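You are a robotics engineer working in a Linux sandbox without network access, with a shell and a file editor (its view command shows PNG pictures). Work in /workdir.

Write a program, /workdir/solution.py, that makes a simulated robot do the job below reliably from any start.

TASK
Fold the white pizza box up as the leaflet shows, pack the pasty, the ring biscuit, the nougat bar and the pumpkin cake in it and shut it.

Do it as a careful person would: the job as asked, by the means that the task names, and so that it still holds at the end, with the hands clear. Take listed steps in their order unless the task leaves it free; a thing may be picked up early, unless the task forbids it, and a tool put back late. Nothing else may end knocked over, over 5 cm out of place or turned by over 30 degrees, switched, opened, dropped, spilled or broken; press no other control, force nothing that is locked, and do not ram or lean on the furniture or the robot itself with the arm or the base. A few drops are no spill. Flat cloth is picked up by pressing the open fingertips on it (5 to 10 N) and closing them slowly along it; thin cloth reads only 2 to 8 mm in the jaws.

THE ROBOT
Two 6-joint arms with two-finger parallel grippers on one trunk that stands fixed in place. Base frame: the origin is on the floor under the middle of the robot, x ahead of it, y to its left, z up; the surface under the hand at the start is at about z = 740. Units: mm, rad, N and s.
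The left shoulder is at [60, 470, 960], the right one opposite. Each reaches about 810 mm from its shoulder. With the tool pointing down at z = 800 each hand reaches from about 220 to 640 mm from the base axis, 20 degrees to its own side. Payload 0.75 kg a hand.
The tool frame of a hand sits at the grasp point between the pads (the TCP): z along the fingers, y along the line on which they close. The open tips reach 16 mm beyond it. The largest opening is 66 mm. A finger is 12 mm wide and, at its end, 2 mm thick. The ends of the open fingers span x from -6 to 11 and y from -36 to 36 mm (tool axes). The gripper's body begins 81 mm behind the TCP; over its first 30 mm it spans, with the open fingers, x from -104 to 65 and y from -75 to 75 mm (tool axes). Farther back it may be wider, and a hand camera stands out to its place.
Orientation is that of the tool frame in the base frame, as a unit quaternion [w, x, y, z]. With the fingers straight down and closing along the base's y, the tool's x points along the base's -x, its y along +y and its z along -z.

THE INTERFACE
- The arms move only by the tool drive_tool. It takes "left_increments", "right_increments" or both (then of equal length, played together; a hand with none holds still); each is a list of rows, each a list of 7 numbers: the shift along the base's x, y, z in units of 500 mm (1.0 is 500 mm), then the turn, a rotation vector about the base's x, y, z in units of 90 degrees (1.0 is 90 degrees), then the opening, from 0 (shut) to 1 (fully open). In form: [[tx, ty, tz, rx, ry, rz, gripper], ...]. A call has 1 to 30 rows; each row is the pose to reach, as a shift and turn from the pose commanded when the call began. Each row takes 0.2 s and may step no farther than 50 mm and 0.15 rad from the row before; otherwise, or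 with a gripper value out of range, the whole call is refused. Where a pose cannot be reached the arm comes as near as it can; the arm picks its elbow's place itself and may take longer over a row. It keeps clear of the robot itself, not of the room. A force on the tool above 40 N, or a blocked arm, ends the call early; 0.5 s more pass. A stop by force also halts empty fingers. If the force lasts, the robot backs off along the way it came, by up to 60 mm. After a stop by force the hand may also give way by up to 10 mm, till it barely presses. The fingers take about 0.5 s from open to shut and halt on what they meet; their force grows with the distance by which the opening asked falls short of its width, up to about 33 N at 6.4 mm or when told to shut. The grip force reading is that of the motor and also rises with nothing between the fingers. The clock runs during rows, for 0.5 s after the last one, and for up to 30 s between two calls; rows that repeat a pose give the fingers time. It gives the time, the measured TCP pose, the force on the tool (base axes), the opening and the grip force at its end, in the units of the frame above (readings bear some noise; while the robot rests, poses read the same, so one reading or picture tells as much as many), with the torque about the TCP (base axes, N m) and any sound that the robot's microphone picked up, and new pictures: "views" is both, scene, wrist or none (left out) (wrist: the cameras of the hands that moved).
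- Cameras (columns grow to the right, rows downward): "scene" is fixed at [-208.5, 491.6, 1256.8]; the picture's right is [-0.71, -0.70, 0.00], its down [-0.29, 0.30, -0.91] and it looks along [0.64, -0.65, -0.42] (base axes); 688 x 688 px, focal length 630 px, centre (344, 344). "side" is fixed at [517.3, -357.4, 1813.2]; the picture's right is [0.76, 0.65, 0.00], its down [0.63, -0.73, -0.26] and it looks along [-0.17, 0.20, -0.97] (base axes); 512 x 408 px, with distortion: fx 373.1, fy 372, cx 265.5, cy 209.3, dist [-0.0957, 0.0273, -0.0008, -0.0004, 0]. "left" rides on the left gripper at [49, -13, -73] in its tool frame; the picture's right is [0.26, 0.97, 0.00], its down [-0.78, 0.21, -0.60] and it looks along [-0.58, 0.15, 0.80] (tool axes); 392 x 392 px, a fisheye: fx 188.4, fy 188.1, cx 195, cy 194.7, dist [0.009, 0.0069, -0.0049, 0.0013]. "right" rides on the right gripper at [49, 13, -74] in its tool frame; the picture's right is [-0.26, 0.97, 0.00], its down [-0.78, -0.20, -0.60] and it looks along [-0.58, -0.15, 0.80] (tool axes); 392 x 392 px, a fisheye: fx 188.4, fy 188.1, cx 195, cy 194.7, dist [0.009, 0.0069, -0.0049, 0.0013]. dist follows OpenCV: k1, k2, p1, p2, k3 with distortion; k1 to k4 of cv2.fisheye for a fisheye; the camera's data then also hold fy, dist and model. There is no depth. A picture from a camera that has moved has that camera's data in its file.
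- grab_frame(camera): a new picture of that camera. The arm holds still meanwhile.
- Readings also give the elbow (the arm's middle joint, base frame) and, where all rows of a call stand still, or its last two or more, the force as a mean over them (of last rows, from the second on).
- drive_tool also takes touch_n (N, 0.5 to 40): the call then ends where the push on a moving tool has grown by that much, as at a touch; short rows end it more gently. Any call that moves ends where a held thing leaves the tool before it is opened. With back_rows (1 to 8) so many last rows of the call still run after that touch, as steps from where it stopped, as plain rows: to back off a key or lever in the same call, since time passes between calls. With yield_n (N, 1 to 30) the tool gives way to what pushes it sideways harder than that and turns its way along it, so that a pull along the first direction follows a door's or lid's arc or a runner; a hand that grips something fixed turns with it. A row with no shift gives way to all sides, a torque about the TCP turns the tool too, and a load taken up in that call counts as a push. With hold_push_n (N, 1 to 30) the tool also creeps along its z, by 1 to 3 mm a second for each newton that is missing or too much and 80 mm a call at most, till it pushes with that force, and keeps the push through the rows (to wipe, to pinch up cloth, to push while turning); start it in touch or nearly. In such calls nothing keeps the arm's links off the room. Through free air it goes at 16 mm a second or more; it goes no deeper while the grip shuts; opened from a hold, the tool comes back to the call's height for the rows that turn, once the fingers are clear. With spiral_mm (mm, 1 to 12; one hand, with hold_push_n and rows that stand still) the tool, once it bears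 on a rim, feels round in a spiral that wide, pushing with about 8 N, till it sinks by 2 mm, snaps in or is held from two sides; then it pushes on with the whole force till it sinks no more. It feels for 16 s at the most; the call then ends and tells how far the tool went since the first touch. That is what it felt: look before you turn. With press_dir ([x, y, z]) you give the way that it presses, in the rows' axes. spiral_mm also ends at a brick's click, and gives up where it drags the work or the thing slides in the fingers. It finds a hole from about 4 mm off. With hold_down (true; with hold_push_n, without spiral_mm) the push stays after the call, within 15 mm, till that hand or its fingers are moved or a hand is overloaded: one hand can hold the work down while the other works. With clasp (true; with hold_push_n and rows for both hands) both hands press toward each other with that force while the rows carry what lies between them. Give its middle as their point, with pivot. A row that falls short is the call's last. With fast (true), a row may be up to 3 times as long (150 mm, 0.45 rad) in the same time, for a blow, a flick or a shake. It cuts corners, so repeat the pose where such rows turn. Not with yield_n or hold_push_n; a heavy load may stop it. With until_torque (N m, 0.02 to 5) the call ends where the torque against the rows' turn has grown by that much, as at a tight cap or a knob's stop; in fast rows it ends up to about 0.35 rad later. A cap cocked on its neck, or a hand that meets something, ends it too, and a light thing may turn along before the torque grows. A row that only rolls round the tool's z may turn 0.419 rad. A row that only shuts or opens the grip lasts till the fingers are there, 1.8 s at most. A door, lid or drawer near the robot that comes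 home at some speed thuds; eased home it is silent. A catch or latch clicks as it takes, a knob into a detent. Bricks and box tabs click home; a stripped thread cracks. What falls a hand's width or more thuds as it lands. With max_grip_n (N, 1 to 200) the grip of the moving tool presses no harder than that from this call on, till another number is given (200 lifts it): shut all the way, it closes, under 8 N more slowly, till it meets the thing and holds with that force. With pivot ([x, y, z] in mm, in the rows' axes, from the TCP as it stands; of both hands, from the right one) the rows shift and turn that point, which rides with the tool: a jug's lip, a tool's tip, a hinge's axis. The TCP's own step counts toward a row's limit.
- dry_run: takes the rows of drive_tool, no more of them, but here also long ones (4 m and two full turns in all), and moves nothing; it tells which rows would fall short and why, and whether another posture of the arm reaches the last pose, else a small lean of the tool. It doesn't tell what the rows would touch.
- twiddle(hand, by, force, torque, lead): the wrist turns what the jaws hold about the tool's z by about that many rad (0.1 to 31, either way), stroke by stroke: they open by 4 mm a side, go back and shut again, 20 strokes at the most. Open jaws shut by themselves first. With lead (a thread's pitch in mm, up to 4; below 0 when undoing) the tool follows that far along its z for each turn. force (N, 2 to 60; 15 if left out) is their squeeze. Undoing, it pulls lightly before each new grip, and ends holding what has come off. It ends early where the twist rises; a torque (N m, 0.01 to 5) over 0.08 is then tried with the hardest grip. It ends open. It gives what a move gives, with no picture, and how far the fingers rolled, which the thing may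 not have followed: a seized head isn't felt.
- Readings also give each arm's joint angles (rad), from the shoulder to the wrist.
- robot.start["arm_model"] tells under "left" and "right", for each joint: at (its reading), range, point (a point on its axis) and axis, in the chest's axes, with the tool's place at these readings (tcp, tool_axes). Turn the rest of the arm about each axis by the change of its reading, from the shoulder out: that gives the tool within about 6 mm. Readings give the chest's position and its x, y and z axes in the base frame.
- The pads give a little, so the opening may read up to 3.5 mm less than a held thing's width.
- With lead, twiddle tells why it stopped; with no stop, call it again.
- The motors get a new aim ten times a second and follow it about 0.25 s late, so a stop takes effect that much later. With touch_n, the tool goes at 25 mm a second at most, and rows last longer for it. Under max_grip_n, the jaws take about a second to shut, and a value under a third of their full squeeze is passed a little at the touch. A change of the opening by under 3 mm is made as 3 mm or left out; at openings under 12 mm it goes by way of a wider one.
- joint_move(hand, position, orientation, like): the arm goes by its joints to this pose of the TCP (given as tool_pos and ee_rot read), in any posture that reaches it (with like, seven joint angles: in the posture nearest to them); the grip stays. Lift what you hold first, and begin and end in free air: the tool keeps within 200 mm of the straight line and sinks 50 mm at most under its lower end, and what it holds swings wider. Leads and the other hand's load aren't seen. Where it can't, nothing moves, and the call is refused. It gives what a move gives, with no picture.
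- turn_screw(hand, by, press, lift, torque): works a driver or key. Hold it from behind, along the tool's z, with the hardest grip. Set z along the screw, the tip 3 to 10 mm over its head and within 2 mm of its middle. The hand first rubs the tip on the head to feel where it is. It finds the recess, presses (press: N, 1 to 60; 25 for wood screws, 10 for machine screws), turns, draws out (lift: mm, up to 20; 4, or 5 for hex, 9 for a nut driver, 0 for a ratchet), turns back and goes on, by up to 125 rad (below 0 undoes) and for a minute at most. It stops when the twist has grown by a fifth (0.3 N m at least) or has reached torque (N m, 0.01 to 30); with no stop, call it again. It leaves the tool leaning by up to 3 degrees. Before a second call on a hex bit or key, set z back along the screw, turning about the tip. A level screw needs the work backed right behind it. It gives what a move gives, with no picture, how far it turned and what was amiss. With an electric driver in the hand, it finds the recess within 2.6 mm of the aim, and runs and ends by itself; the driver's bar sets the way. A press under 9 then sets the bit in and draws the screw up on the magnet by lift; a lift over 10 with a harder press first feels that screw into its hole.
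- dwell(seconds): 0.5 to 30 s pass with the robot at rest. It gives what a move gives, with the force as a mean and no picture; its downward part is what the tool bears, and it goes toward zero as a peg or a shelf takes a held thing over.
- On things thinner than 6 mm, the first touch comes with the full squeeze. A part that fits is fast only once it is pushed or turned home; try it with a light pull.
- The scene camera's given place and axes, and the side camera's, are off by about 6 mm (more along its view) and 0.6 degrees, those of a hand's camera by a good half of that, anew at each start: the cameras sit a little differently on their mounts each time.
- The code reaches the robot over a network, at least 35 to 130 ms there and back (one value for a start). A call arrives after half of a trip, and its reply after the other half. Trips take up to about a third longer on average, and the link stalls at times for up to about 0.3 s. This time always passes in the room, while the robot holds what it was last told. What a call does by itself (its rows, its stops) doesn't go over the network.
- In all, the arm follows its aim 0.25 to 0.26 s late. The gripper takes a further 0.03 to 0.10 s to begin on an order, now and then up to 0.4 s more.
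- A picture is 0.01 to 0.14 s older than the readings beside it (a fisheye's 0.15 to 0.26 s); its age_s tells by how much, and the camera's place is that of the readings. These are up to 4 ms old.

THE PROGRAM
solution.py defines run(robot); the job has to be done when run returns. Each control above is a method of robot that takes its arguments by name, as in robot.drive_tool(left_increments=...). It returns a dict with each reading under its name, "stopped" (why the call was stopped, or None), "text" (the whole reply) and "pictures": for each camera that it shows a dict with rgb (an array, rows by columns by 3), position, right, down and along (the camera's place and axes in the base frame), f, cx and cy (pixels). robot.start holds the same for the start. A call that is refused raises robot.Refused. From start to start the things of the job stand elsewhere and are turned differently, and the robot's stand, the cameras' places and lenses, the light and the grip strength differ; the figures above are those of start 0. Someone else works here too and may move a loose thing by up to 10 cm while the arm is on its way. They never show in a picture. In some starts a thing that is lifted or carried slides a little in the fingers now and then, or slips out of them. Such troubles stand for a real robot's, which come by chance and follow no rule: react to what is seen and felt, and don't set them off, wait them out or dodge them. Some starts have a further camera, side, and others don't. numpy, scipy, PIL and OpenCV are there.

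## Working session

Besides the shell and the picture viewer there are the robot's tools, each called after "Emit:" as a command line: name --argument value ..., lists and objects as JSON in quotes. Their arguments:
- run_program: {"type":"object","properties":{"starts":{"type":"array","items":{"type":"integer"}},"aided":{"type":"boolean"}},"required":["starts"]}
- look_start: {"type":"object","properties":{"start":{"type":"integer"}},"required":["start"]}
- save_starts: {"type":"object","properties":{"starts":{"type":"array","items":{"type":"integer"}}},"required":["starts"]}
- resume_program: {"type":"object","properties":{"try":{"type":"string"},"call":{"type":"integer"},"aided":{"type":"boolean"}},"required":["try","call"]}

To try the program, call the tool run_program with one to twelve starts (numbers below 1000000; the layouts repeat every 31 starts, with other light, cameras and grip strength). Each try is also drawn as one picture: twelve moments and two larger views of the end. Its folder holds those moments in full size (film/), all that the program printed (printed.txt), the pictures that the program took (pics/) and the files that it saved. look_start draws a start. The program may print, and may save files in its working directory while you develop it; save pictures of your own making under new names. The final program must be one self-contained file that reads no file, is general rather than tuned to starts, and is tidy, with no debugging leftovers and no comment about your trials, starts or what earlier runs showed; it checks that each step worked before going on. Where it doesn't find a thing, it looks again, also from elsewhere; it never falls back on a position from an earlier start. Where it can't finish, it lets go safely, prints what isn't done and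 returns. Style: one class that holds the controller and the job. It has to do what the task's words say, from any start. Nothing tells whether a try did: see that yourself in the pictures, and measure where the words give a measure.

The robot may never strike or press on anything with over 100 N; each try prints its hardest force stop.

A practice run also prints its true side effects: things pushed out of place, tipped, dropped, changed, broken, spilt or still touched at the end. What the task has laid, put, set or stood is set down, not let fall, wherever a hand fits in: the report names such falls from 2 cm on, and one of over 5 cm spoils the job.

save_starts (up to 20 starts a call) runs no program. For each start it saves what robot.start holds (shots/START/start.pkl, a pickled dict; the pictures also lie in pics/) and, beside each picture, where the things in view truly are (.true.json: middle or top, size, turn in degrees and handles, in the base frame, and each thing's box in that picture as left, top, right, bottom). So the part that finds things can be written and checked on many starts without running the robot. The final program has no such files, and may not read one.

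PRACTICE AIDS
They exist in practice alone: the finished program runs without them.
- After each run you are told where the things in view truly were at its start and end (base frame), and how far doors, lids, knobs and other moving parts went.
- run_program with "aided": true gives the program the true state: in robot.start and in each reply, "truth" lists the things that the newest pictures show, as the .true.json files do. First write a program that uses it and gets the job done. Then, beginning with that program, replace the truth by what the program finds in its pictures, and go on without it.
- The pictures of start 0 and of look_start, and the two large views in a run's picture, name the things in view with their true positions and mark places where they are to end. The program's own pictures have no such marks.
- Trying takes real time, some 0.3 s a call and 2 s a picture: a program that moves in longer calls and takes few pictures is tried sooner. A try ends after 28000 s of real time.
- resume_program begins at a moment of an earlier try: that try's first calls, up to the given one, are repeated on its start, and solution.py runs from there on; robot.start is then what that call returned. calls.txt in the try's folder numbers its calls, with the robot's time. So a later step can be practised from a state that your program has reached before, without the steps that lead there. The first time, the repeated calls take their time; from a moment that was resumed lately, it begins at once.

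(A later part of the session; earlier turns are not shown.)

Emit:
run_program --starts '[310,312,313,316,319,320,323,334]' --aided true

```text
start 310: the program ran to its end; ended at 4 s after 3 calls; force stops 0; side effects: none; picture: runs/095_start310/film.png
truly, at the start (base frame, mm): white pizza box middle [334.0, -266.0, 741.0], turned 175.0 degrees; pasty middle [455.0, 237.0, 754.0], turned -5.0 degrees; white pizza box inside top [334.0, -267.0, 742.0], turned 175.0 degrees; ring biscuit middle [432.0, 163.0, 753.0], turned -9.0 degrees; nougat bar middle [439.0, 93.0, 753.0], turned -12.0 degrees; pumpkin cake middle [421.0, 37.0, 754.0], turned -7.0 degrees; white pizza box front wall middle [344.0, -145.0, 741.0], turned to -0.0 degrees (shut 90.0, open 0.0); baking sheet middle [440.0, 139.0, 744.0], turned -9.0 degrees; white pizza box wall top middle [346.0, -117.0, 741.0], turned to -0.0 degrees (shut 90.0, open 0.0); white pizza box left front ear middle [460.0, -154.0, 741.0], turned to -0.0 degrees (shut 90.0, open 0.0); white pizza box inner wall middle [349.0, -90.0, 741.0], turned to 0.0 degrees (shut 90.0, open 0.0); white pizza box left side middle [450.0, -276.0, 741.0], turned to 0.0 degrees (shut 90.0, open 0.0); white pizza box right front ear middle [228.0, -135.0, 741.0], turned to -0.0 degrees (shut 90.0, open 0.0); white pizza box right side middle [218.0, -256.0, 741.0], turned to 0.0 degrees (shut 90.0, open 0.0); white pizza box back wall middle [324.0, -386.0, 741.0], turned to -0.0 degrees (shut 90.0, open 0.0); box leaflet middle [637.0, -279.0, 873.0], turned -80.0 degrees
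truly, at the end (base frame, mm): white pizza box middle [334.0, -266.0, 741.0], turned 175.0 degrees; pasty middle [455.0, 237.0, 754.0], turned -5.0 degrees; white pizza box inside top [334.0, -267.0, 742.0], turned 175.0 degrees; ring biscuit middle [432.0, 163.0, 753.0], turned -9.0 degrees; nougat bar middle [439.0, 93.0, 753.0], turned -12.0 degrees; pumpkin cake middle [421.0, 37.0, 754.0], turned -7.0 degrees; white pizza box front wall middle [344.0, -145.0, 741.0], turned to -0.0 degrees (shut 90.0, open 0.0); white pizza box wall top middle [346.0, -117.0, 741.0], turned to -0.0 degrees (shut 90.0, open 0.0); white pizza box left front ear middle [460.0, -154.0, 741.0], turned to -0.0 degrees (shut 90.0, open 0.0); white pizza box inner wall middle [349.0, -90.0, 741.0], turned to 0.0 degrees (shut 90.0, open 0.0); white pizza box left side middle [450.0, -276.0, 741.0], turned to 0.0 degrees (shut 90.0, open 0.0); white pizza box right front ear middle [228.0, -135.0, 741.0], turned to -0.0 degrees (shut 90.0, open 0.0); white pizza box right side middle [218.0, -256.0, 741.0], turned to 0.0 degrees (shut 90.0, open 0.0); white pizza box back wall middle [324.0, -386.0, 741.0], turned to -0.0 degrees (shut 90.0, open 0.0); box leaflet middle [637.0, -279.0, 873.0], turned -80.0 degrees; white pizza box left back ear middle [440.0, -396.0, 741.0], turned to 0.0 degrees (shut 90.0, open 0.0)
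truly, parts that move: white pizza box front wall turns from 90 (shut) to 0 (open) degrees: -0 at the start, -0 to -0 on the way, -0 at the end; white pizza box wall top turns from 90 (shut) to 0 (open) degrees: -0 at the start, -0 to -0 on the way, -0 at the end; white pizza box left front ear turns from 90 (shut) to 0 (open) degrees: -0 at the start, -0 to -0 on the way, -0 at the end; white pizza box inner wall turns from 90 (shut) to 0 (open) degrees: 0 at the start, 0 to 0 on the way, 0 at the end; white pizza box left side turns from 90 (shut) to 0 (open) degrees: 0 at the start, 0 to 0 on the way, 0 at the end; white pizza box right front ear turns from 90 (shut) to 0 (open) degrees: -0 at the start, -0 to -0 on the way, -0 at the end; white pizza box right side turns from 90 (shut) to 0 (open) degrees: 0 at the start, 0 to 0 on the way, 0 at the end; white pizza box back wall turns from 90 (shut) to 0 (open) degrees: -0 at the start, -0 to -0 on the way, -0 at the end

start 312: the program ran to its end; ended at 5 s after 3 calls; force stops 0; side effects: none; picture: runs/095_start312/film.png
truly, at the start (base frame, mm): white pizza box middle [311.0, -186.0, 741.0], turned -176.0 degrees; pasty middle [353.0, 110.0, 754.0], turned 172.0 degrees; white pizza box inside top [311.0, -187.0, 742.0], turned -176.0 degrees; ring biscuit middle [381.0, 182.0, 753.0], turned 168.0 degrees; nougat bar middle [377.0, 252.0, 753.0], turned 165.0 degrees; pumpkin cake middle [399.0, 307.0, 754.0], turned 170.0 degrees; white pizza box left side middle [428.0, -177.0, 741.0], turned to 0.0 degrees (shut 90.0, open 0.0); white pizza box left front ear middle [418.0, -56.0, 741.0], turned to -0.0 degrees (shut 90.0, open 0.0); white pizza box front wall middle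 [302.0, -65.0, 741.0], turned to -0.0 degrees (shut 90.0, open 0.0); white pizza box wall top middle [300.0, -37.0, 741.0], turned to -0.0 degrees (shut 90.0, open 0.0); white pizza box inner wall middle [298.0, -9.0, 741.0], turned to 0.0 degrees (shut 90.0, open 0.0); white pizza box left back ear middle [436.0, -297.0, 741.0], turned to 0.0 degrees (shut 90.0, open 0.0); white pizza box back wall middle [320.0, -306.0, 741.0], turned to -0.0 degrees (shut 90.0, open 0.0); box leaflet middle [604.0, -304.0, 873.0], turned -90.0 degrees; baking sheet middle [373.0, 206.0, 744.0], turned 168.0 degrees; white pizza box right side middle [195.0, -194.0, 741.0], turned to 0.0 degrees (shut 90.0, open 0.0)
truly, at the end (base frame, mm): white pizza box middle [311.0, -186.0, 741.0], turned -176.0 degrees; pasty middle [353.0, 110.0, 754.0], turned 172.0 degrees; white pizza box inside top [311.0, -187.0, 742.0], turned -176.0 degrees; ring biscuit middle [381.0, 182.0, 753.0], turned 168.0 degrees; nougat bar middle [377.0, 252.0, 753.0], turned 165.0 degrees; pumpkin cake middle [399.0, 307.0, 754.0], turned 170.0 degrees; white pizza box left side middle [428.0, -177.0, 741.0], turned to 0.0 degrees (shut 90.0, open 0.0); white pizza box left front ear middle [418.0, -56.0, 741.0], turned to -0.0 degrees (shut 90.0, open 0.0); white pizza box front wall middle [302.0, -65.0, 741.0], turned to -0.0 degrees (shut 90.0, open 0.0); white pizza box wall top middle [300.0, -37.0, 741.0], turned to -0.0 degrees (shut 90.0, open 0.0); white pizza box inner wall middle [298.0, -9.0, 741.0], turned to 0.0 degrees (shut 90.0, open 0.0); white pizza box left back ear middle [436.0, -297.0, 741.0], turned to 0.0 degrees (shut 90.0, open 0.0); baking sheet middle [373.0, 206.0, 744.0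], turned 168.0 degrees; white pizza box back wall middle [320.0, -306.0, 741.0], turned to -0.0 degrees (shut 90.0, open 0.0); box leaflet middle [604.0, -304.0, 873.0], turned -90.0 degrees; white pizza box right side middle [195.0, -194.0, 741.0], turned to 0.0 degrees (shut 90.0, open 0.0)
truly, parts that move: white pizza box left side turns from 90 (shut) to 0 (open) degrees: 0 at the start, 0 to 0 on the way, 0 at the end; white pizza box left front ear turns from 90 (shut) to 0 (open) degrees: -0 at the start, -0 to -0 on the way, -0 at the end; white pizza box front wall turns from 90 (shut) to 0 (open) degrees: -0 at the start, -0 to -0 on the way, -0 at the end; white pizza box wall top turns from 90 (shut) to 0 (open) degrees: -0 at the start, -0 to -0 on the way, -0 at the end; white pizza box inner wall turns from 90 (shut) to 0 (open) degrees: 0 at the start, 0 to 0 on the way, 0 at the end; white pizza box left back ear turns from 90 (shut) to 0 (open) degrees: 0 at the start, 0 to 0 on the way, 0 at the end; white pizza box back wall turns from 90 (shut) to 0 (open) degrees: -0 at the start, -0 to -0 on the way, -0 at the end; white pizza box right side turns from 90 (shut) to 0 (open) degrees: 0 at the start, 0 to 0 on the way, 0 at the end

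start 313: the program ran to its end; ended at 5 s after 3 calls; force stops 0; side effects: none; picture: runs/095_start313/film.png
truly, at the start (base frame, mm): white pizza box middle [464.0, -303.0, 741.0], turned -160.0 degrees; pasty middle [627.0, 122.0, 754.0], turned -61.0 degrees; white pizza box inside top [465.0, -304.0, 742.0], turned -160.0 degrees; ring biscuit middle [553.0, 101.0, 753.0], turned -65.0 degrees; nougat bar middle [499.0, 56.0, 753.0], turned -68.0 degrees; pumpkin cake middle [442.0, 40.0, 754.0], turned -63.0 degrees; white pizza box right side middle [355.0, -343.0, 741.0], turned to 0.0 degrees (shut 90.0, open 0.0); white pizza box front wall middle [422.0, -189.0, 741.0], turned to -0.0 degrees (shut 90.0, open 0.0); baking sheet middle [538.0, 81.0, 744.0], turned -65.0 degrees; white pizza box right front ear middle [313.0, -229.0, 741.0], turned to -0.0 degrees (shut 90.0, open 0.0); white pizza box wall top middle [413.0, -163.0, 741.0], turned to -0.0 degrees (shut 90.0, open 0.0); white pizza box back wall middle [506.0, -416.0, 741.0], turned to -0.0 degrees (shut 90.0, open 0.0); white pizza box right back ear middle [397.0, -456.0, 741.0], turned to 0.0 degrees (shut 90.0, open 0.0); white pizza box left side middle [574.0, -262.0, 741.0], turned to 0.0 degrees (shut 90.0, open 0.0); white pizza box inner wall middle [403.0, -137.0, 741.0], turned to 0.0 degrees (shut 90.0, open 0.0); white pizza box left front ear middle [531.0, -148.0, 741.0], turned to -0.0 degrees (shut 90.0, open 0.0)
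truly, at the end (base frame, mm): white pizza box middle [464.0, -303.0, 741.0], turned -160.0 degrees; pasty middle [627.0, 122.0, 754.0], turned -61.0 degrees; white pizza box inside top [465.0, -304.0, 742.0], turned -160.0 degrees; ring biscuit middle [553.0, 101.0, 753.0], turned -65.0 degrees; nougat bar middle [499.0, 56.0, 753.0], turned -68.0 degrees; pumpkin cake middle [442.0, 40.0, 754.0], turned -63.0 degrees; white pizza box right side middle [355.0, -343.0, 741.0], turned to 0.0 degrees (shut 90.0, open 0.0); white pizza box front wall middle [422.0, -189.0, 741.0], turned to -0.0 degrees (shut 90.0, open 0.0); white pizza box right front ear middle [313.0, -229.0, 741.0], turned to -0.0 degrees (shut 90.0, open 0.0); white pizza box wall top middle [413.0, -163.0, 741.0], turned to -0.0 degrees (shut 90.0, open 0.0); white pizza box back wall middle [506.0, -416.0, 741.0], turned to -0.0 degrees (shut 90.0, open 0.0); white pizza box right back ear middle [397.0, -456.0, 741.0], turned to 0.0 degrees (shut 90.0, open 0.0); white pizza box left side middle [574.0, -262.0, 741.0], turned to 0.0 degrees (shut 90.0, open 0.0); white pizza box inner wall middle [403.0, -137.0, 741.0], turned to 0.0 degrees (shut 90.0, open 0.0); white pizza box left front ear middle [531.0, -148.0, 741.0], turned to -0.0 degrees (shut 90.0, open 0.0); white pizza box left back ear middle [615.0, -375.0, 741.0], turned to 0.0 degrees (shut 90.0, open 0.0)
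truly, parts that move: white pizza box right side turns from 90 (shut) to 0 (open) degrees: 0 at the start, 0 to 0 on the way, 0 at the end; white pizza box front wall turns from 90 (shut) to 0 (open) degrees: -0 at the start, -0 to -0 on the way, -0 at the end; white pizza box right front ear turns from 90 (shut) to 0 (open) degrees: -0 at the start, -0 to -0 on the way, -0 at the end; white pizza box wall top turns from 90 (shut) to 0 (open) degrees: -0 at the start, -0 to -0 on the way, -0 at the end; white pizza box back wall turns from 90 (shut) to 0 (open) degrees: -0 at the start, -0 to -0 on the way, -0 at the end; white pizza box right back ear turns from 90 (shut) to 0 (open) degrees: 0 at the start, 0 to 0 on the way, 0 at the end; white pizza box left side turns from 90 (shut) to 0 (open) degrees: 0 at the start, 0 to 0 on the way, 0 at the end; white pizza box inner wall turns from 90 (shut) to 0 (open) degrees: 0 at the start, 0 to 0 on the way, 0 at the end

start 316: the program ran to its end; ended at 5 s after 3 calls; force stops 0; side effects: none; picture: runs/095_start316/film.png
truly, at the start (base frame, mm): white pizza box middle [375.0, -160.0, 741.0], turned -173.0 degrees; pasty middle [304.0, 338.0, 754.0], turned 9.0 degrees; white pizza box inside top [375.0, -161.0, 742.0], turned -173.0 degrees; ring biscuit middle [299.0, 261.0, 753.0], turned 5.0 degrees; nougat bar middle [323.0, 195.0, 753.0], turned 2.0 degrees; pumpkin cake middle [319.0, 136.0, 754.0], turned 7.0 degrees; white pizza box right front ear middle [244.0, -53.0, 741.0], turned to -0.0 degrees (shut 90.0, open 0.0); white pizza box front wall middle [360.0, -40.0, 741.0], turned to -0.0 degrees (shut 90.0, open 0.0); white pizza box wall top middle [356.0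, -12.0, 741.0], turned to -0.0 degrees (shut 90.0, open 0.0); white pizza box inner wall middle [353.0, 16.0, 741.0], turned to 0.0 degrees (shut 90.0, open 0.0); baking sheet middle [313.0, 240.0, 744.0], turned 5.0 degrees; white pizza box right side middle [259.0, -174.0, 741.0], turned to 0.0 degrees (shut 90.0, open 0.0); white pizza box left front ear middle [475.0, -24.0, 741.0], turned to -0.0 degrees (shut 90.0, open 0.0); white pizza box left side middle [491.0, -145.0, 741.0], turned to 0.0 degrees (shut 90.0, open 0.0); white pizza box right back ear middle [275.0, -294.0, 741.0], turned to 0.0 degrees (shut 90.0, open 0.0); white pizza box back wall middle [390.0, -280.0, 741.0], turned to -0.0 degrees (shut 90.0, open 0.0)
truly, at the end (base frame, mm): white pizza box middle [375.0, -160.0, 741.0], turned -173.0 degrees; pasty middle [304.0, 338.0, 754.0], turned 9.0 degrees; white pizza box inside top [375.0, -161.0, 742.0], turned -173.0 degrees; ring biscuit middle [299.0, 261.0, 753.0], turned 5.0 degrees; nougat bar middle [323.0, 195.0, 753.0], turned 2.0 degrees; pumpkin cake middle [319.0, 136.0, 754.0], turned 7.0 degrees; baking sheet middle [313.0, 240.0, 744.0], turned 5.0 degrees; white pizza box right front ear middle [244.0, -53.0, 741.0], turned to -0.0 degrees (shut 90.0, open 0.0); white pizza box front wall middle [360.0, -40.0, 741.0], turned to -0.0 degrees (shut 90.0, open 0.0); white pizza box wall top middle [356.0, -12.0, 741.0], turned to -0.0 degrees (shut 90.0, open 0.0); white pizza box inner wall middle [353.0, 16.0, 741.0], turned to 0.0 degrees (shut 90.0, open 0.0); white pizza box right side middle [259.0, -174.0, 741.0], turned to 0.0 degrees (shut 90.0, open 0.0); white pizza box left front ear middle [475.0, -24.0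, 741.0], turned to -0.0 degrees (shut 90.0, open 0.0); white pizza box left side middle [491.0, -145.0, 741.0], turned to 0.0 degrees (shut 90.0, open 0.0); white pizza box right back ear middle [275.0, -294.0, 741.0], turned to 0.0 degrees (shut 90.0, open 0.0); white pizza box back wall middle [390.0, -280.0, 741.0], turned to -0.0 degrees (shut 90.0, open 0.0)
truly, parts that move: white pizza box right front ear turns from 90 (shut) to 0 (open) degrees: -0 at the start, -0 to -0 on the way, -0 at the end; white pizza box front wall turns from 90 (shut) to 0 (open) degrees: -0 at the start, -0 to -0 on the way, -0 at the end; white pizza box wall top turns from 90 (shut) to 0 (open) degrees: -0 at the start, -0 to -0 on the way, -0 at the end; white pizza box inner wall turns from 90 (shut) to 0 (open) degrees: 0 at the start, 0 to 0 on the way, 0 at the end; white pizza box right side turns from 90 (shut) to 0 (open) degrees: 0 at the start, 0 to 0 on the way, 0 at the end; white pizza box left front ear turns from 90 (shut) to 0 (open) degrees: -0 at the start, -0 to -0 on the way, -0 at the end; white pizza box left side turns from 90 (shut) to 0 (open) degrees: 0 at the start, 0 to 0 on the way, 0 at the end; white pizza box right back ear turns from 90 (shut) to 0 (open) degrees: 0 at the start, 0 to 0 on the way, 0 at the end

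start 319: the program ran to its end; ended at 4 s after 3 calls; force stops 0; side effects: none; picture: runs/095_start319/film.png
truly, at the start (base frame, mm): white pizza box middle [426.0, -159.0, 741.0], turned 161.0 degrees; pasty middle [343.0, 133.0, 754.0], turned 109.0 degrees; white pizza box inside top [426.0, -160.0, 742.0], turned 161.0 degrees; ring biscuit middle [420.0, 141.0, 753.0], turned 105.0 degrees; nougat bar middle [481.0, 175.0, 753.0], turned 102.0 degrees; pumpkin cake middle [540.0, 181.0, 754.0], turned 107.0 degrees; baking sheet middle [438.0, 158.0, 744.0], turned 105.0 degrees; white pizza box right front ear middle [354.0, -6.0, 741.0], turned to -0.0 degrees (shut 90.0, open 0.0); white pizza box inner wall middle [482.0, 9.0, 741.0], turned to 0.0 degrees (shut 90.0, open 0.0); white pizza box right side middle [315.0, -122.0, 741.0], turned to 0.0 degrees (shut 90.0, open 0.0); white pizza box wall top middle [473.0, -17.0, 741.0], turned to -0.0 degrees (shut 90.0, open 0.0); white pizza box right back ear middle [278.0, -236.0, 741.0], turned to 0.0 degrees (shut 90.0, open 0.0); white pizza box front wall middle [465.0, -44.0, 741.0], turned to -0.0 degrees (shut 90.0, open 0.0); white pizza box back wall middle [388.0, -273.0, 741.0], turned to -0.0 degrees (shut 90.0, open 0.0); white pizza box right lid wing middle [248.0, -353.0, 741.0], turned to 0.0 degrees (shut 90.0, open 0.0); white pizza box left front ear middle [575.0, -80.0, 741.0], turned to -0.0 degrees (shut 90.0, open 0.0)
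truly, at the end (base frame, mm): white pizza box middle [426.0, -159.0, 741.0], turned 161.0 degrees; pasty middle [343.0, 133.0, 754.0], turned 109.0 degrees; white pizza box inside top [426.0, -160.0, 742.0], turned 161.0 degrees; ring biscuit middle [420.0, 141.0, 753.0], turned 105.0 degrees; nougat bar middle [481.0, 175.0, 753.0], turned 102.0 degrees; pumpkin cake middle [540.0, 181.0, 754.0], turned 107.0 degrees; baking sheet middle [438.0, 158.0, 744.0], turned 105.0 degrees; white pizza box right side middle [315.0, -122.0, 741.0], turned to 0.0 degrees (shut 90.0, open 0.0); white pizza box right back ear middle [278.0, -236.0, 741.0], turned to 0.0 degrees (shut 90.0, open 0.0); white pizza box right front ear middle [354.0, -6.0, 741.0], turned to -0.0 degrees (shut 90.0, open 0.0); white pizza box back wall middle [388.0, -273.0, 741.0], turned to -0.0 degrees (shut 90.0, open 0.0); white pizza box front wall middle [465.0, -44.0, 741.0], turned to -0.0 degrees (shut 90.0, open 0.0); white pizza box wall top middle [473.0, -17.0, 741.0], turned to -0.0 degrees (shut 90.0, open 0.0); white pizza box inner wall middle [482.0, 9.0, 741.0], turned to 0.0 degrees (shut 90.0, open 0.0); white pizza box right lid wing middle [248.0, -353.0, 741.0], turned to 0.0 degrees (shut 90.0, open 0.0); white pizza box left side middle [537.0, -196.0, 741.0], turned to 0.0 degrees (shut 90.0, open 0.0)
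truly, parts that move: white pizza box right front ear turns from 90 (shut) to 0 (open) degrees: -0 at the start, -0 to -0 on the way, -0 at the end; white pizza box inner wall turns from 90 (shut) to 0 (open) degrees: 0 at the start, 0 to 0 on the way, 0 at the end; white pizza box right side turns from 90 (shut) to 0 (open) degrees: 0 at the start, 0 to 0 on the way, 0 at the end; white pizza box wall top turns from 90 (shut) to 0 (open) degrees: -0 at the start, -0 to -0 on the way, -0 at the end; white pizza box right back ear turns from 90 (shut) to 0 (open) degrees: 0 at the start, 0 to 0 on the way, 0 at the end; white pizza box front wall turns from 90 (shut) to 0 (open) degrees: -0 at the start, -0 to -0 on the way, -0 at the end; white pizza box back wall turns from 90 (shut) to 0 (open) degrees: -0 at the start, -0 to -0 on the way, -0 at the end; white pizza box right lid wing turns from 90 (shut) to 0 (open) degrees: 0 at the start, 0 to 0 on the way, 0 at the end

start 320: the program ran to its end; ended at 4 s after 3 calls; force stops 0; side effects: none; picture: runs/095_start320/film.png
truly, at the start (base frame, mm): white pizza box middle [394.0, -94.0, 741.0], turned -175.0 degrees; pasty middle [403.0, 208.0, 754.0], turned 116.0 degrees; white pizza box inside top [394.0, -96.0, 742.0], turned -175.0 degrees; ring biscuit middle [479.0, 225.0, 753.0], turned 112.0 degrees; nougat bar middle [536.0, 267.0, 753.0], turned 109.0 degrees; pumpkin cake middle [593.0, 279.0, 754.0], turned 114.0 degrees; white pizza box right side middle [278.0, -104.0, 741.0], turned to 0.0 degrees (shut 90.0, open 0.0); white pizza box right front ear middle [268.0, 18.0, 741.0], turned to -0.0 degrees (shut 90.0, open 0.0); white pizza box front wall middle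 [384.0, 26.0, 741.0], turned to -0.0 degrees (shut 90.0, open 0.0); white pizza box wall top middle [382.0, 54.0, 741.0], turned to -0.0 degrees (shut 90.0, open 0.0); white pizza box inner wall middle [380.0, 82.0, 741.0], turned to 0.0 degrees (shut 90.0, open 0.0); white pizza box right back ear middle [288.0, -224.0, 741.0], turned to 0.0 degrees (shut 90.0, open 0.0); white pizza box back wall middle [404.0, -215.0, 741.0], turned to -0.0 degrees (shut 90.0, open 0.0); baking sheet middle [495.0, 244.0, 744.0], turned 112.0 degrees; white pizza box left side middle [510.0, -85.0, 741.0], turned to 0.0 degrees (shut 90.0, open 0.0); white pizza box left front ear middle [500.0, 37.0, 741.0], turned to -0.0 degrees (shut 90.0, open 0.0)
truly, at the end (base frame, mm): white pizza box middle [394.0, -94.0, 741.0], turned -175.0 degrees; pasty middle [403.0, 208.0, 754.0], turned 116.0 degrees; white pizza box inside top [394.0, -96.0, 742.0], turned -175.0 degrees; ring biscuit middle [479.0, 225.0, 753.0], turned 112.0 degrees; nougat bar middle [536.0, 267.0, 753.0], turned 109.0 degrees; pumpkin cake middle [593.0, 279.0, 754.0], turned 114.0 degrees; white pizza box right side middle [278.0, -104.0, 741.0], turned to 0.0 degrees (shut 90.0, open 0.0); white pizza box right front ear middle [268.0, 18.0, 741.0], turned to -0.0 degrees (shut 90.0, open 0.0); white pizza box front wall middle [384.0, 26.0, 741.0], turned to -0.0 degrees (shut 90.0, open 0.0); white pizza box wall top middle [382.0, 54.0, 741.0], turned to -0.0 degrees (shut 90.0, open 0.0); white pizza box inner wall middle [380.0, 82.0, 741.0], turned to 0.0 degrees (shut 90.0, open 0.0); white pizza box right back ear middle [288.0, -224.0, 741.0], turned to 0.0 degrees (shut 90.0, open 0.0); white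 pizza box back wall middle [404.0, -215.0, 741.0], turned to -0.0 degrees (shut 90.0, open 0.0); white pizza box left side middle [510.0, -85.0, 741.0], turned to 0.0 degrees (shut 90.0, open 0.0); white pizza box left front ear middle [500.0, 37.0, 741.0], turned to -0.0 degrees (shut 90.0, open 0.0); baking sheet middle [495.0, 244.0, 744.0], turned 112.0 degrees
truly, parts that move: white pizza box right side turns from 90 (shut) to 0 (open) degrees: 0 at the start, 0 to 0 on the way, 0 at the end; white pizza box right front ear turns from 90 (shut) to 0 (open) degrees: -0 at the start, -0 to -0 on the way, -0 at the end; white pizza box front wall turns from 90 (shut) to 0 (open) degrees: -0 at the start, -0 to -0 on the way, -0 at the end; white pizza box wall top turns from 90 (shut) to 0 (open) degrees: -0 at the start, -0 to -0 on the way, -0 at the end; white pizza box inner wall turns from 90 (shut) to 0 (open) degrees: 0 at the start, 0 to 0 on the way, 0 at the end; white pizza box right back ear turns from 90 (shut) to 0 (open) degrees: 0 at the start, 0 to 0 on the way, 0 at the end; white pizza box back wall turns from 90 (shut) to 0 (open) degrees: -0 at the start, -0 to -0 on the way, -0 at the end; white pizza box left side turns from 90 (shut) to 0 (open) degrees: 0 at the start, 0 to 0 on the way, 0 at the end

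start 323: the program ran to its end; ended at 6 s after 3 calls; force stops 0; side effects: none; picture: runs/095_start323/film.png
truly, at the start (base frame, mm): white pizza box middle [500.0, -231.0, 741.0], turned -163.0 degrees; pasty middle [502.0, 204.0, 754.0], turned 94.0 degrees; white pizza box inside top [501.0, -232.0, 742.0], turned -163.0 degrees; ring biscuit middle [579.0, 193.0, 753.0], turned 90.0 degrees; nougat bar middle [646.0, 211.0, 753.0], turned 87.0 degrees; pumpkin cake middle [705.0, 201.0, 754.0], turned 92.0 degrees; white pizza box right front ear middle [354.0, -147.0, 741.0], turned to -0.0 degrees (shut 90.0, open 0.0); white pizza box inner wall middle [449.0, -62.0, 741.0], turned to 0.0 degrees (shut 90.0, open 0.0); white pizza box wall top middle [457.0, -88.0, 741.0], turned to -0.0 degrees (shut 90.0, open 0.0); white pizza box front wall middle [465.0, -115.0, 741.0], turned to -0.0 degrees (shut 90.0, open 0.0); white pizza box right side middle [388.0, -264.0, 741.0], turned to 0.0 degrees (shut 90.0, open 0.0); white pizza box left front ear middle [577.0, -81.0, 741.0], turned to -0.0 degrees (shut 90.0, open 0.0)
truly, at the end (base frame, mm): white pizza box middle [500.0, -231.0, 741.0], turned -163.0 degrees; pasty middle [502.0, 204.0, 754.0], turned 94.0 degrees; white pizza box inside top [501.0, -232.0, 742.0], turned -163.0 degrees; ring biscuit middle [579.0, 193.0, 753.0], turned 90.0 degrees; nougat bar middle [646.0, 211.0, 753.0], turned 87.0 degrees; pumpkin cake middle [705.0, 201.0, 754.0], turned 92.0 degrees; white pizza box right front ear middle [354.0, -147.0, 741.0], turned to -0.0 degrees (shut 90.0, open 0.0); white pizza box inner wall middle [449.0, -62.0, 741.0], turned to 0.0 degrees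 (shut 90.0, open 0.0); white pizza box wall top middle [457.0, -88.0, 741.0], turned to -0.0 degrees (shut 90.0, open 0.0); white pizza box front wall middle [465.0, -115.0, 741.0], turned to -0.0 degrees (shut 90.0, open 0.0); white pizza box right side middle [388.0, -264.0, 741.0], turned to 0.0 degrees (shut 90.0, open 0.0); baking sheet middle [601.0, 205.0, 744.0], turned 90.0 degrees; white pizza box left front ear middle [577.0, -81.0, 741.0], turned to -0.0 degrees (shut 90.0, open 0.0)
truly, parts that move: white pizza box right front ear turns from 90 (shut) to 0 (open) degrees: -0 at the start, -0 to -0 on the way, -0 at the end; white pizza box inner wall turns from 90 (shut) to 0 (open) degrees: 0 at the start, 0 to 0 on the way, 0 at the end; white pizza box wall top turns from 90 (shut) to 0 (open) degrees: -0 at the start, -0 to -0 on the way, -0 at the end; white pizza box front wall turns from 90 (shut) to 0 (open) degrees: -0 at the start, -0 to -0 on the way, -0 at the end; white pizza box right side turns from 90 (shut) to 0 (open) degrees: 0 at the start, 0 to 0 on the way, 0 at the end; white pizza box left front ear turns from 90 (shut) to 0 (open) degrees: -0 at the start, -0 to -0 on the way, -0 at the end

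start 334: the program ran to its end; ended at 5 s after 3 calls; force stops 0; side effects: none; picture: runs/095_start334/film.png
truly, at the start (base frame, mm): white pizza box middle [376.0, -110.0, 741.0], turned 145.0 degrees; pasty middle [524.0, 226.0, 754.0], turned -74.0 degrees; white pizza box inside top [375.0, -111.0, 742.0], turned 145.0 degrees; ring biscuit middle [447.0, 221.0, 753.0], turned -78.0 degrees; nougat bar middle [384.0, 189.0, 753.0], turned -81.0 degrees; pumpkin cake middle [325.0, 186.0, 754.0], turned -76.0 degrees; white pizza box right side middle [280.0, -43.0, 741.0], turned to 0.0 degrees (shut 90.0, open 0.0); white pizza box back wall middle [307.0, -209.0, 741.0], turned to -0.0 degrees (shut 90.0, open 0.0); baking sheet middle [428.0, 204.0, 744.0], turned -78.0 degrees; white pizza box right back ear middle [212.0, -142.0, 741.0], turned to 0.0 degrees (shut 90.0, open 0.0); white pizza box left side middle [472.0, -177.0, 741.0], turned to -0.0 degrees (shut 90.0, open 0.0); white pizza box front wall middle [445.0, -11.0, 741.0], turned to -0.0 degrees (shut 90.0, open 0.0); white pizza box left back ear middle [402.0, -275.0, 741.0], turned to 0.0 degrees (shut 90.0, open 0.0); white pizza box right front ear middle [351.0, 57.0, 741.0], turned to -0.0 degrees (shut 90.0, open 0.0); white pizza box wall top middle [461.0, 12.0, 741.0], turned to -0.0 degrees (shut 90.0, open 0.0); white pizza box lid middle [240.0, -304.0, 741.0], turned to -0.0 degrees (shut 90.0, open 0.0)
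truly, at the end (base frame, mm): white pizza box middle [376.0, -110.0, 741.0], turned 145.0 degrees; pasty middle [524.0, 226.0, 754.0], turned -74.0 degrees; white pizza box inside top [375.0, -111.0, 742.0], turned 145.0 degrees; ring biscuit middle [447.0, 221.0, 753.0], turned -78.0 degrees; nougat bar middle [384.0, 189.0, 753.0], turned -81.0 degrees; pumpkin cake middle [325.0, 186.0, 754.0], turned -76.0 degrees; baking sheet middle [428.0, 204.0, 744.0], turned -78.0 degrees; white pizza box right side middle [280.0, -43.0, 741.0], turned to 0.0 degrees (shut 90.0, open 0.0); white pizza box back wall middle [307.0, -209.0, 741.0], turned to -0.0 degrees (shut 90.0, open 0.0); white pizza box right back ear middle [212.0, -142.0, 741.0], turned to 0.0 degrees (shut 90.0, open 0.0); white pizza box left side middle [472.0, -177.0, 741.0], turned to -0.0 degrees (shut 90.0, open 0.0); white pizza box front wall middle [445.0, -11.0, 741.0], turned to -0.0 degrees (shut 90.0, open 0.0); white pizza box left back ear middle [402.0, -275.0, 741.0], turned to 0.0 degrees (shut 90.0, open 0.0); white pizza box right front ear middle [351.0, 57.0, 741.0], turned to -0.0 degrees (shut 90.0, open 0.0); white pizza box wall top middle [461.0, 12.0, 741.0], turned to -0.0 degrees (shut 90.0, open 0.0); white pizza box lid middle [240.0, -304.0, 741.0], turned to -0.0 degrees (shut 90.0, open 0.0)
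truly, parts that move: white pizza box right side turns from 90 (shut) to 0 (open) degrees: 0 at the start, 0 to 0 on the way, 0 at the end; white pizza box back wall turns from 90 (shut) to 0 (open) degrees: -0 at the start, -0 to -0 on the way, -0 at the end; white pizza box right back ear turns from 90 (shut) to 0 (open) degrees: 0 at the start, 0 to 0 on the way, 0 at the end; white pizza box left side turns from 90 (shut) to 0 (open) degrees: -0 at the start, -0 to -0 on the way, -0 at the end; white pizza box front wall turns from 90 (shut) to 0 (open) degrees: -0 at the start, -0 to -0 on the way, -0 at the end; white pizza box left back ear turns from 90 (shut) to 0 (open) degrees: 0 at the start, 0 to 0 on the way, 0 at the end; white pizza box right front ear turns from 90 (shut) to 0 (open) degrees: -0 at the start, -0 to -0 on the way, -0 at the end; white pizza box wall top turns from 90 (shut) to 0 (open) degrees: -0 at the start, -0 to -0 on the way, -0 at the end
```

```bash
cd /workdir; cat runs/095_start310/out.txt | tail -30; ls runs/095_start310; wc -l dev/p_*.py dev/har.py
```

```text
^^^^^^^^^^^^^^^^^^^^^^^^^^^^^^^^^^^^
  File "/workdir/dev/packer.py", line 546, in fit_outline
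    panel, points, px, normal = silhouette(picture, T, angles)
                                ~~~~~~~~~~^^^^^^^^^^^^^^^^^^^^
  File "/workdir/dev/packer.py", line 502, in silhouette
    eyes = np.array([inv(T @ P)[2, 3] for P in panel_poses(angles).values()])
                     ~~~^^^^^^^
  File "/workdir/dev/packer.py", line 73, in inv
    return pose(T[:3, :3].T, -T[:3, :3].T @ T[:3, 3])
                ~^^^^^^^^
IndexError: too many indices for array: array is 1-dimensional, but 2 were indexed

calls.txt
film
film.png
full.txt
log.pkl
out.txt
pics
printed.txt
solution.py
states.pkl
   215 dev/p_ctl.py
   783 dev/p_geo.py
   536 dev/p_job.py
   113 dev/p_plan.py
   244 dev/p_see.py
    98 dev/har.py
  1989 total
```

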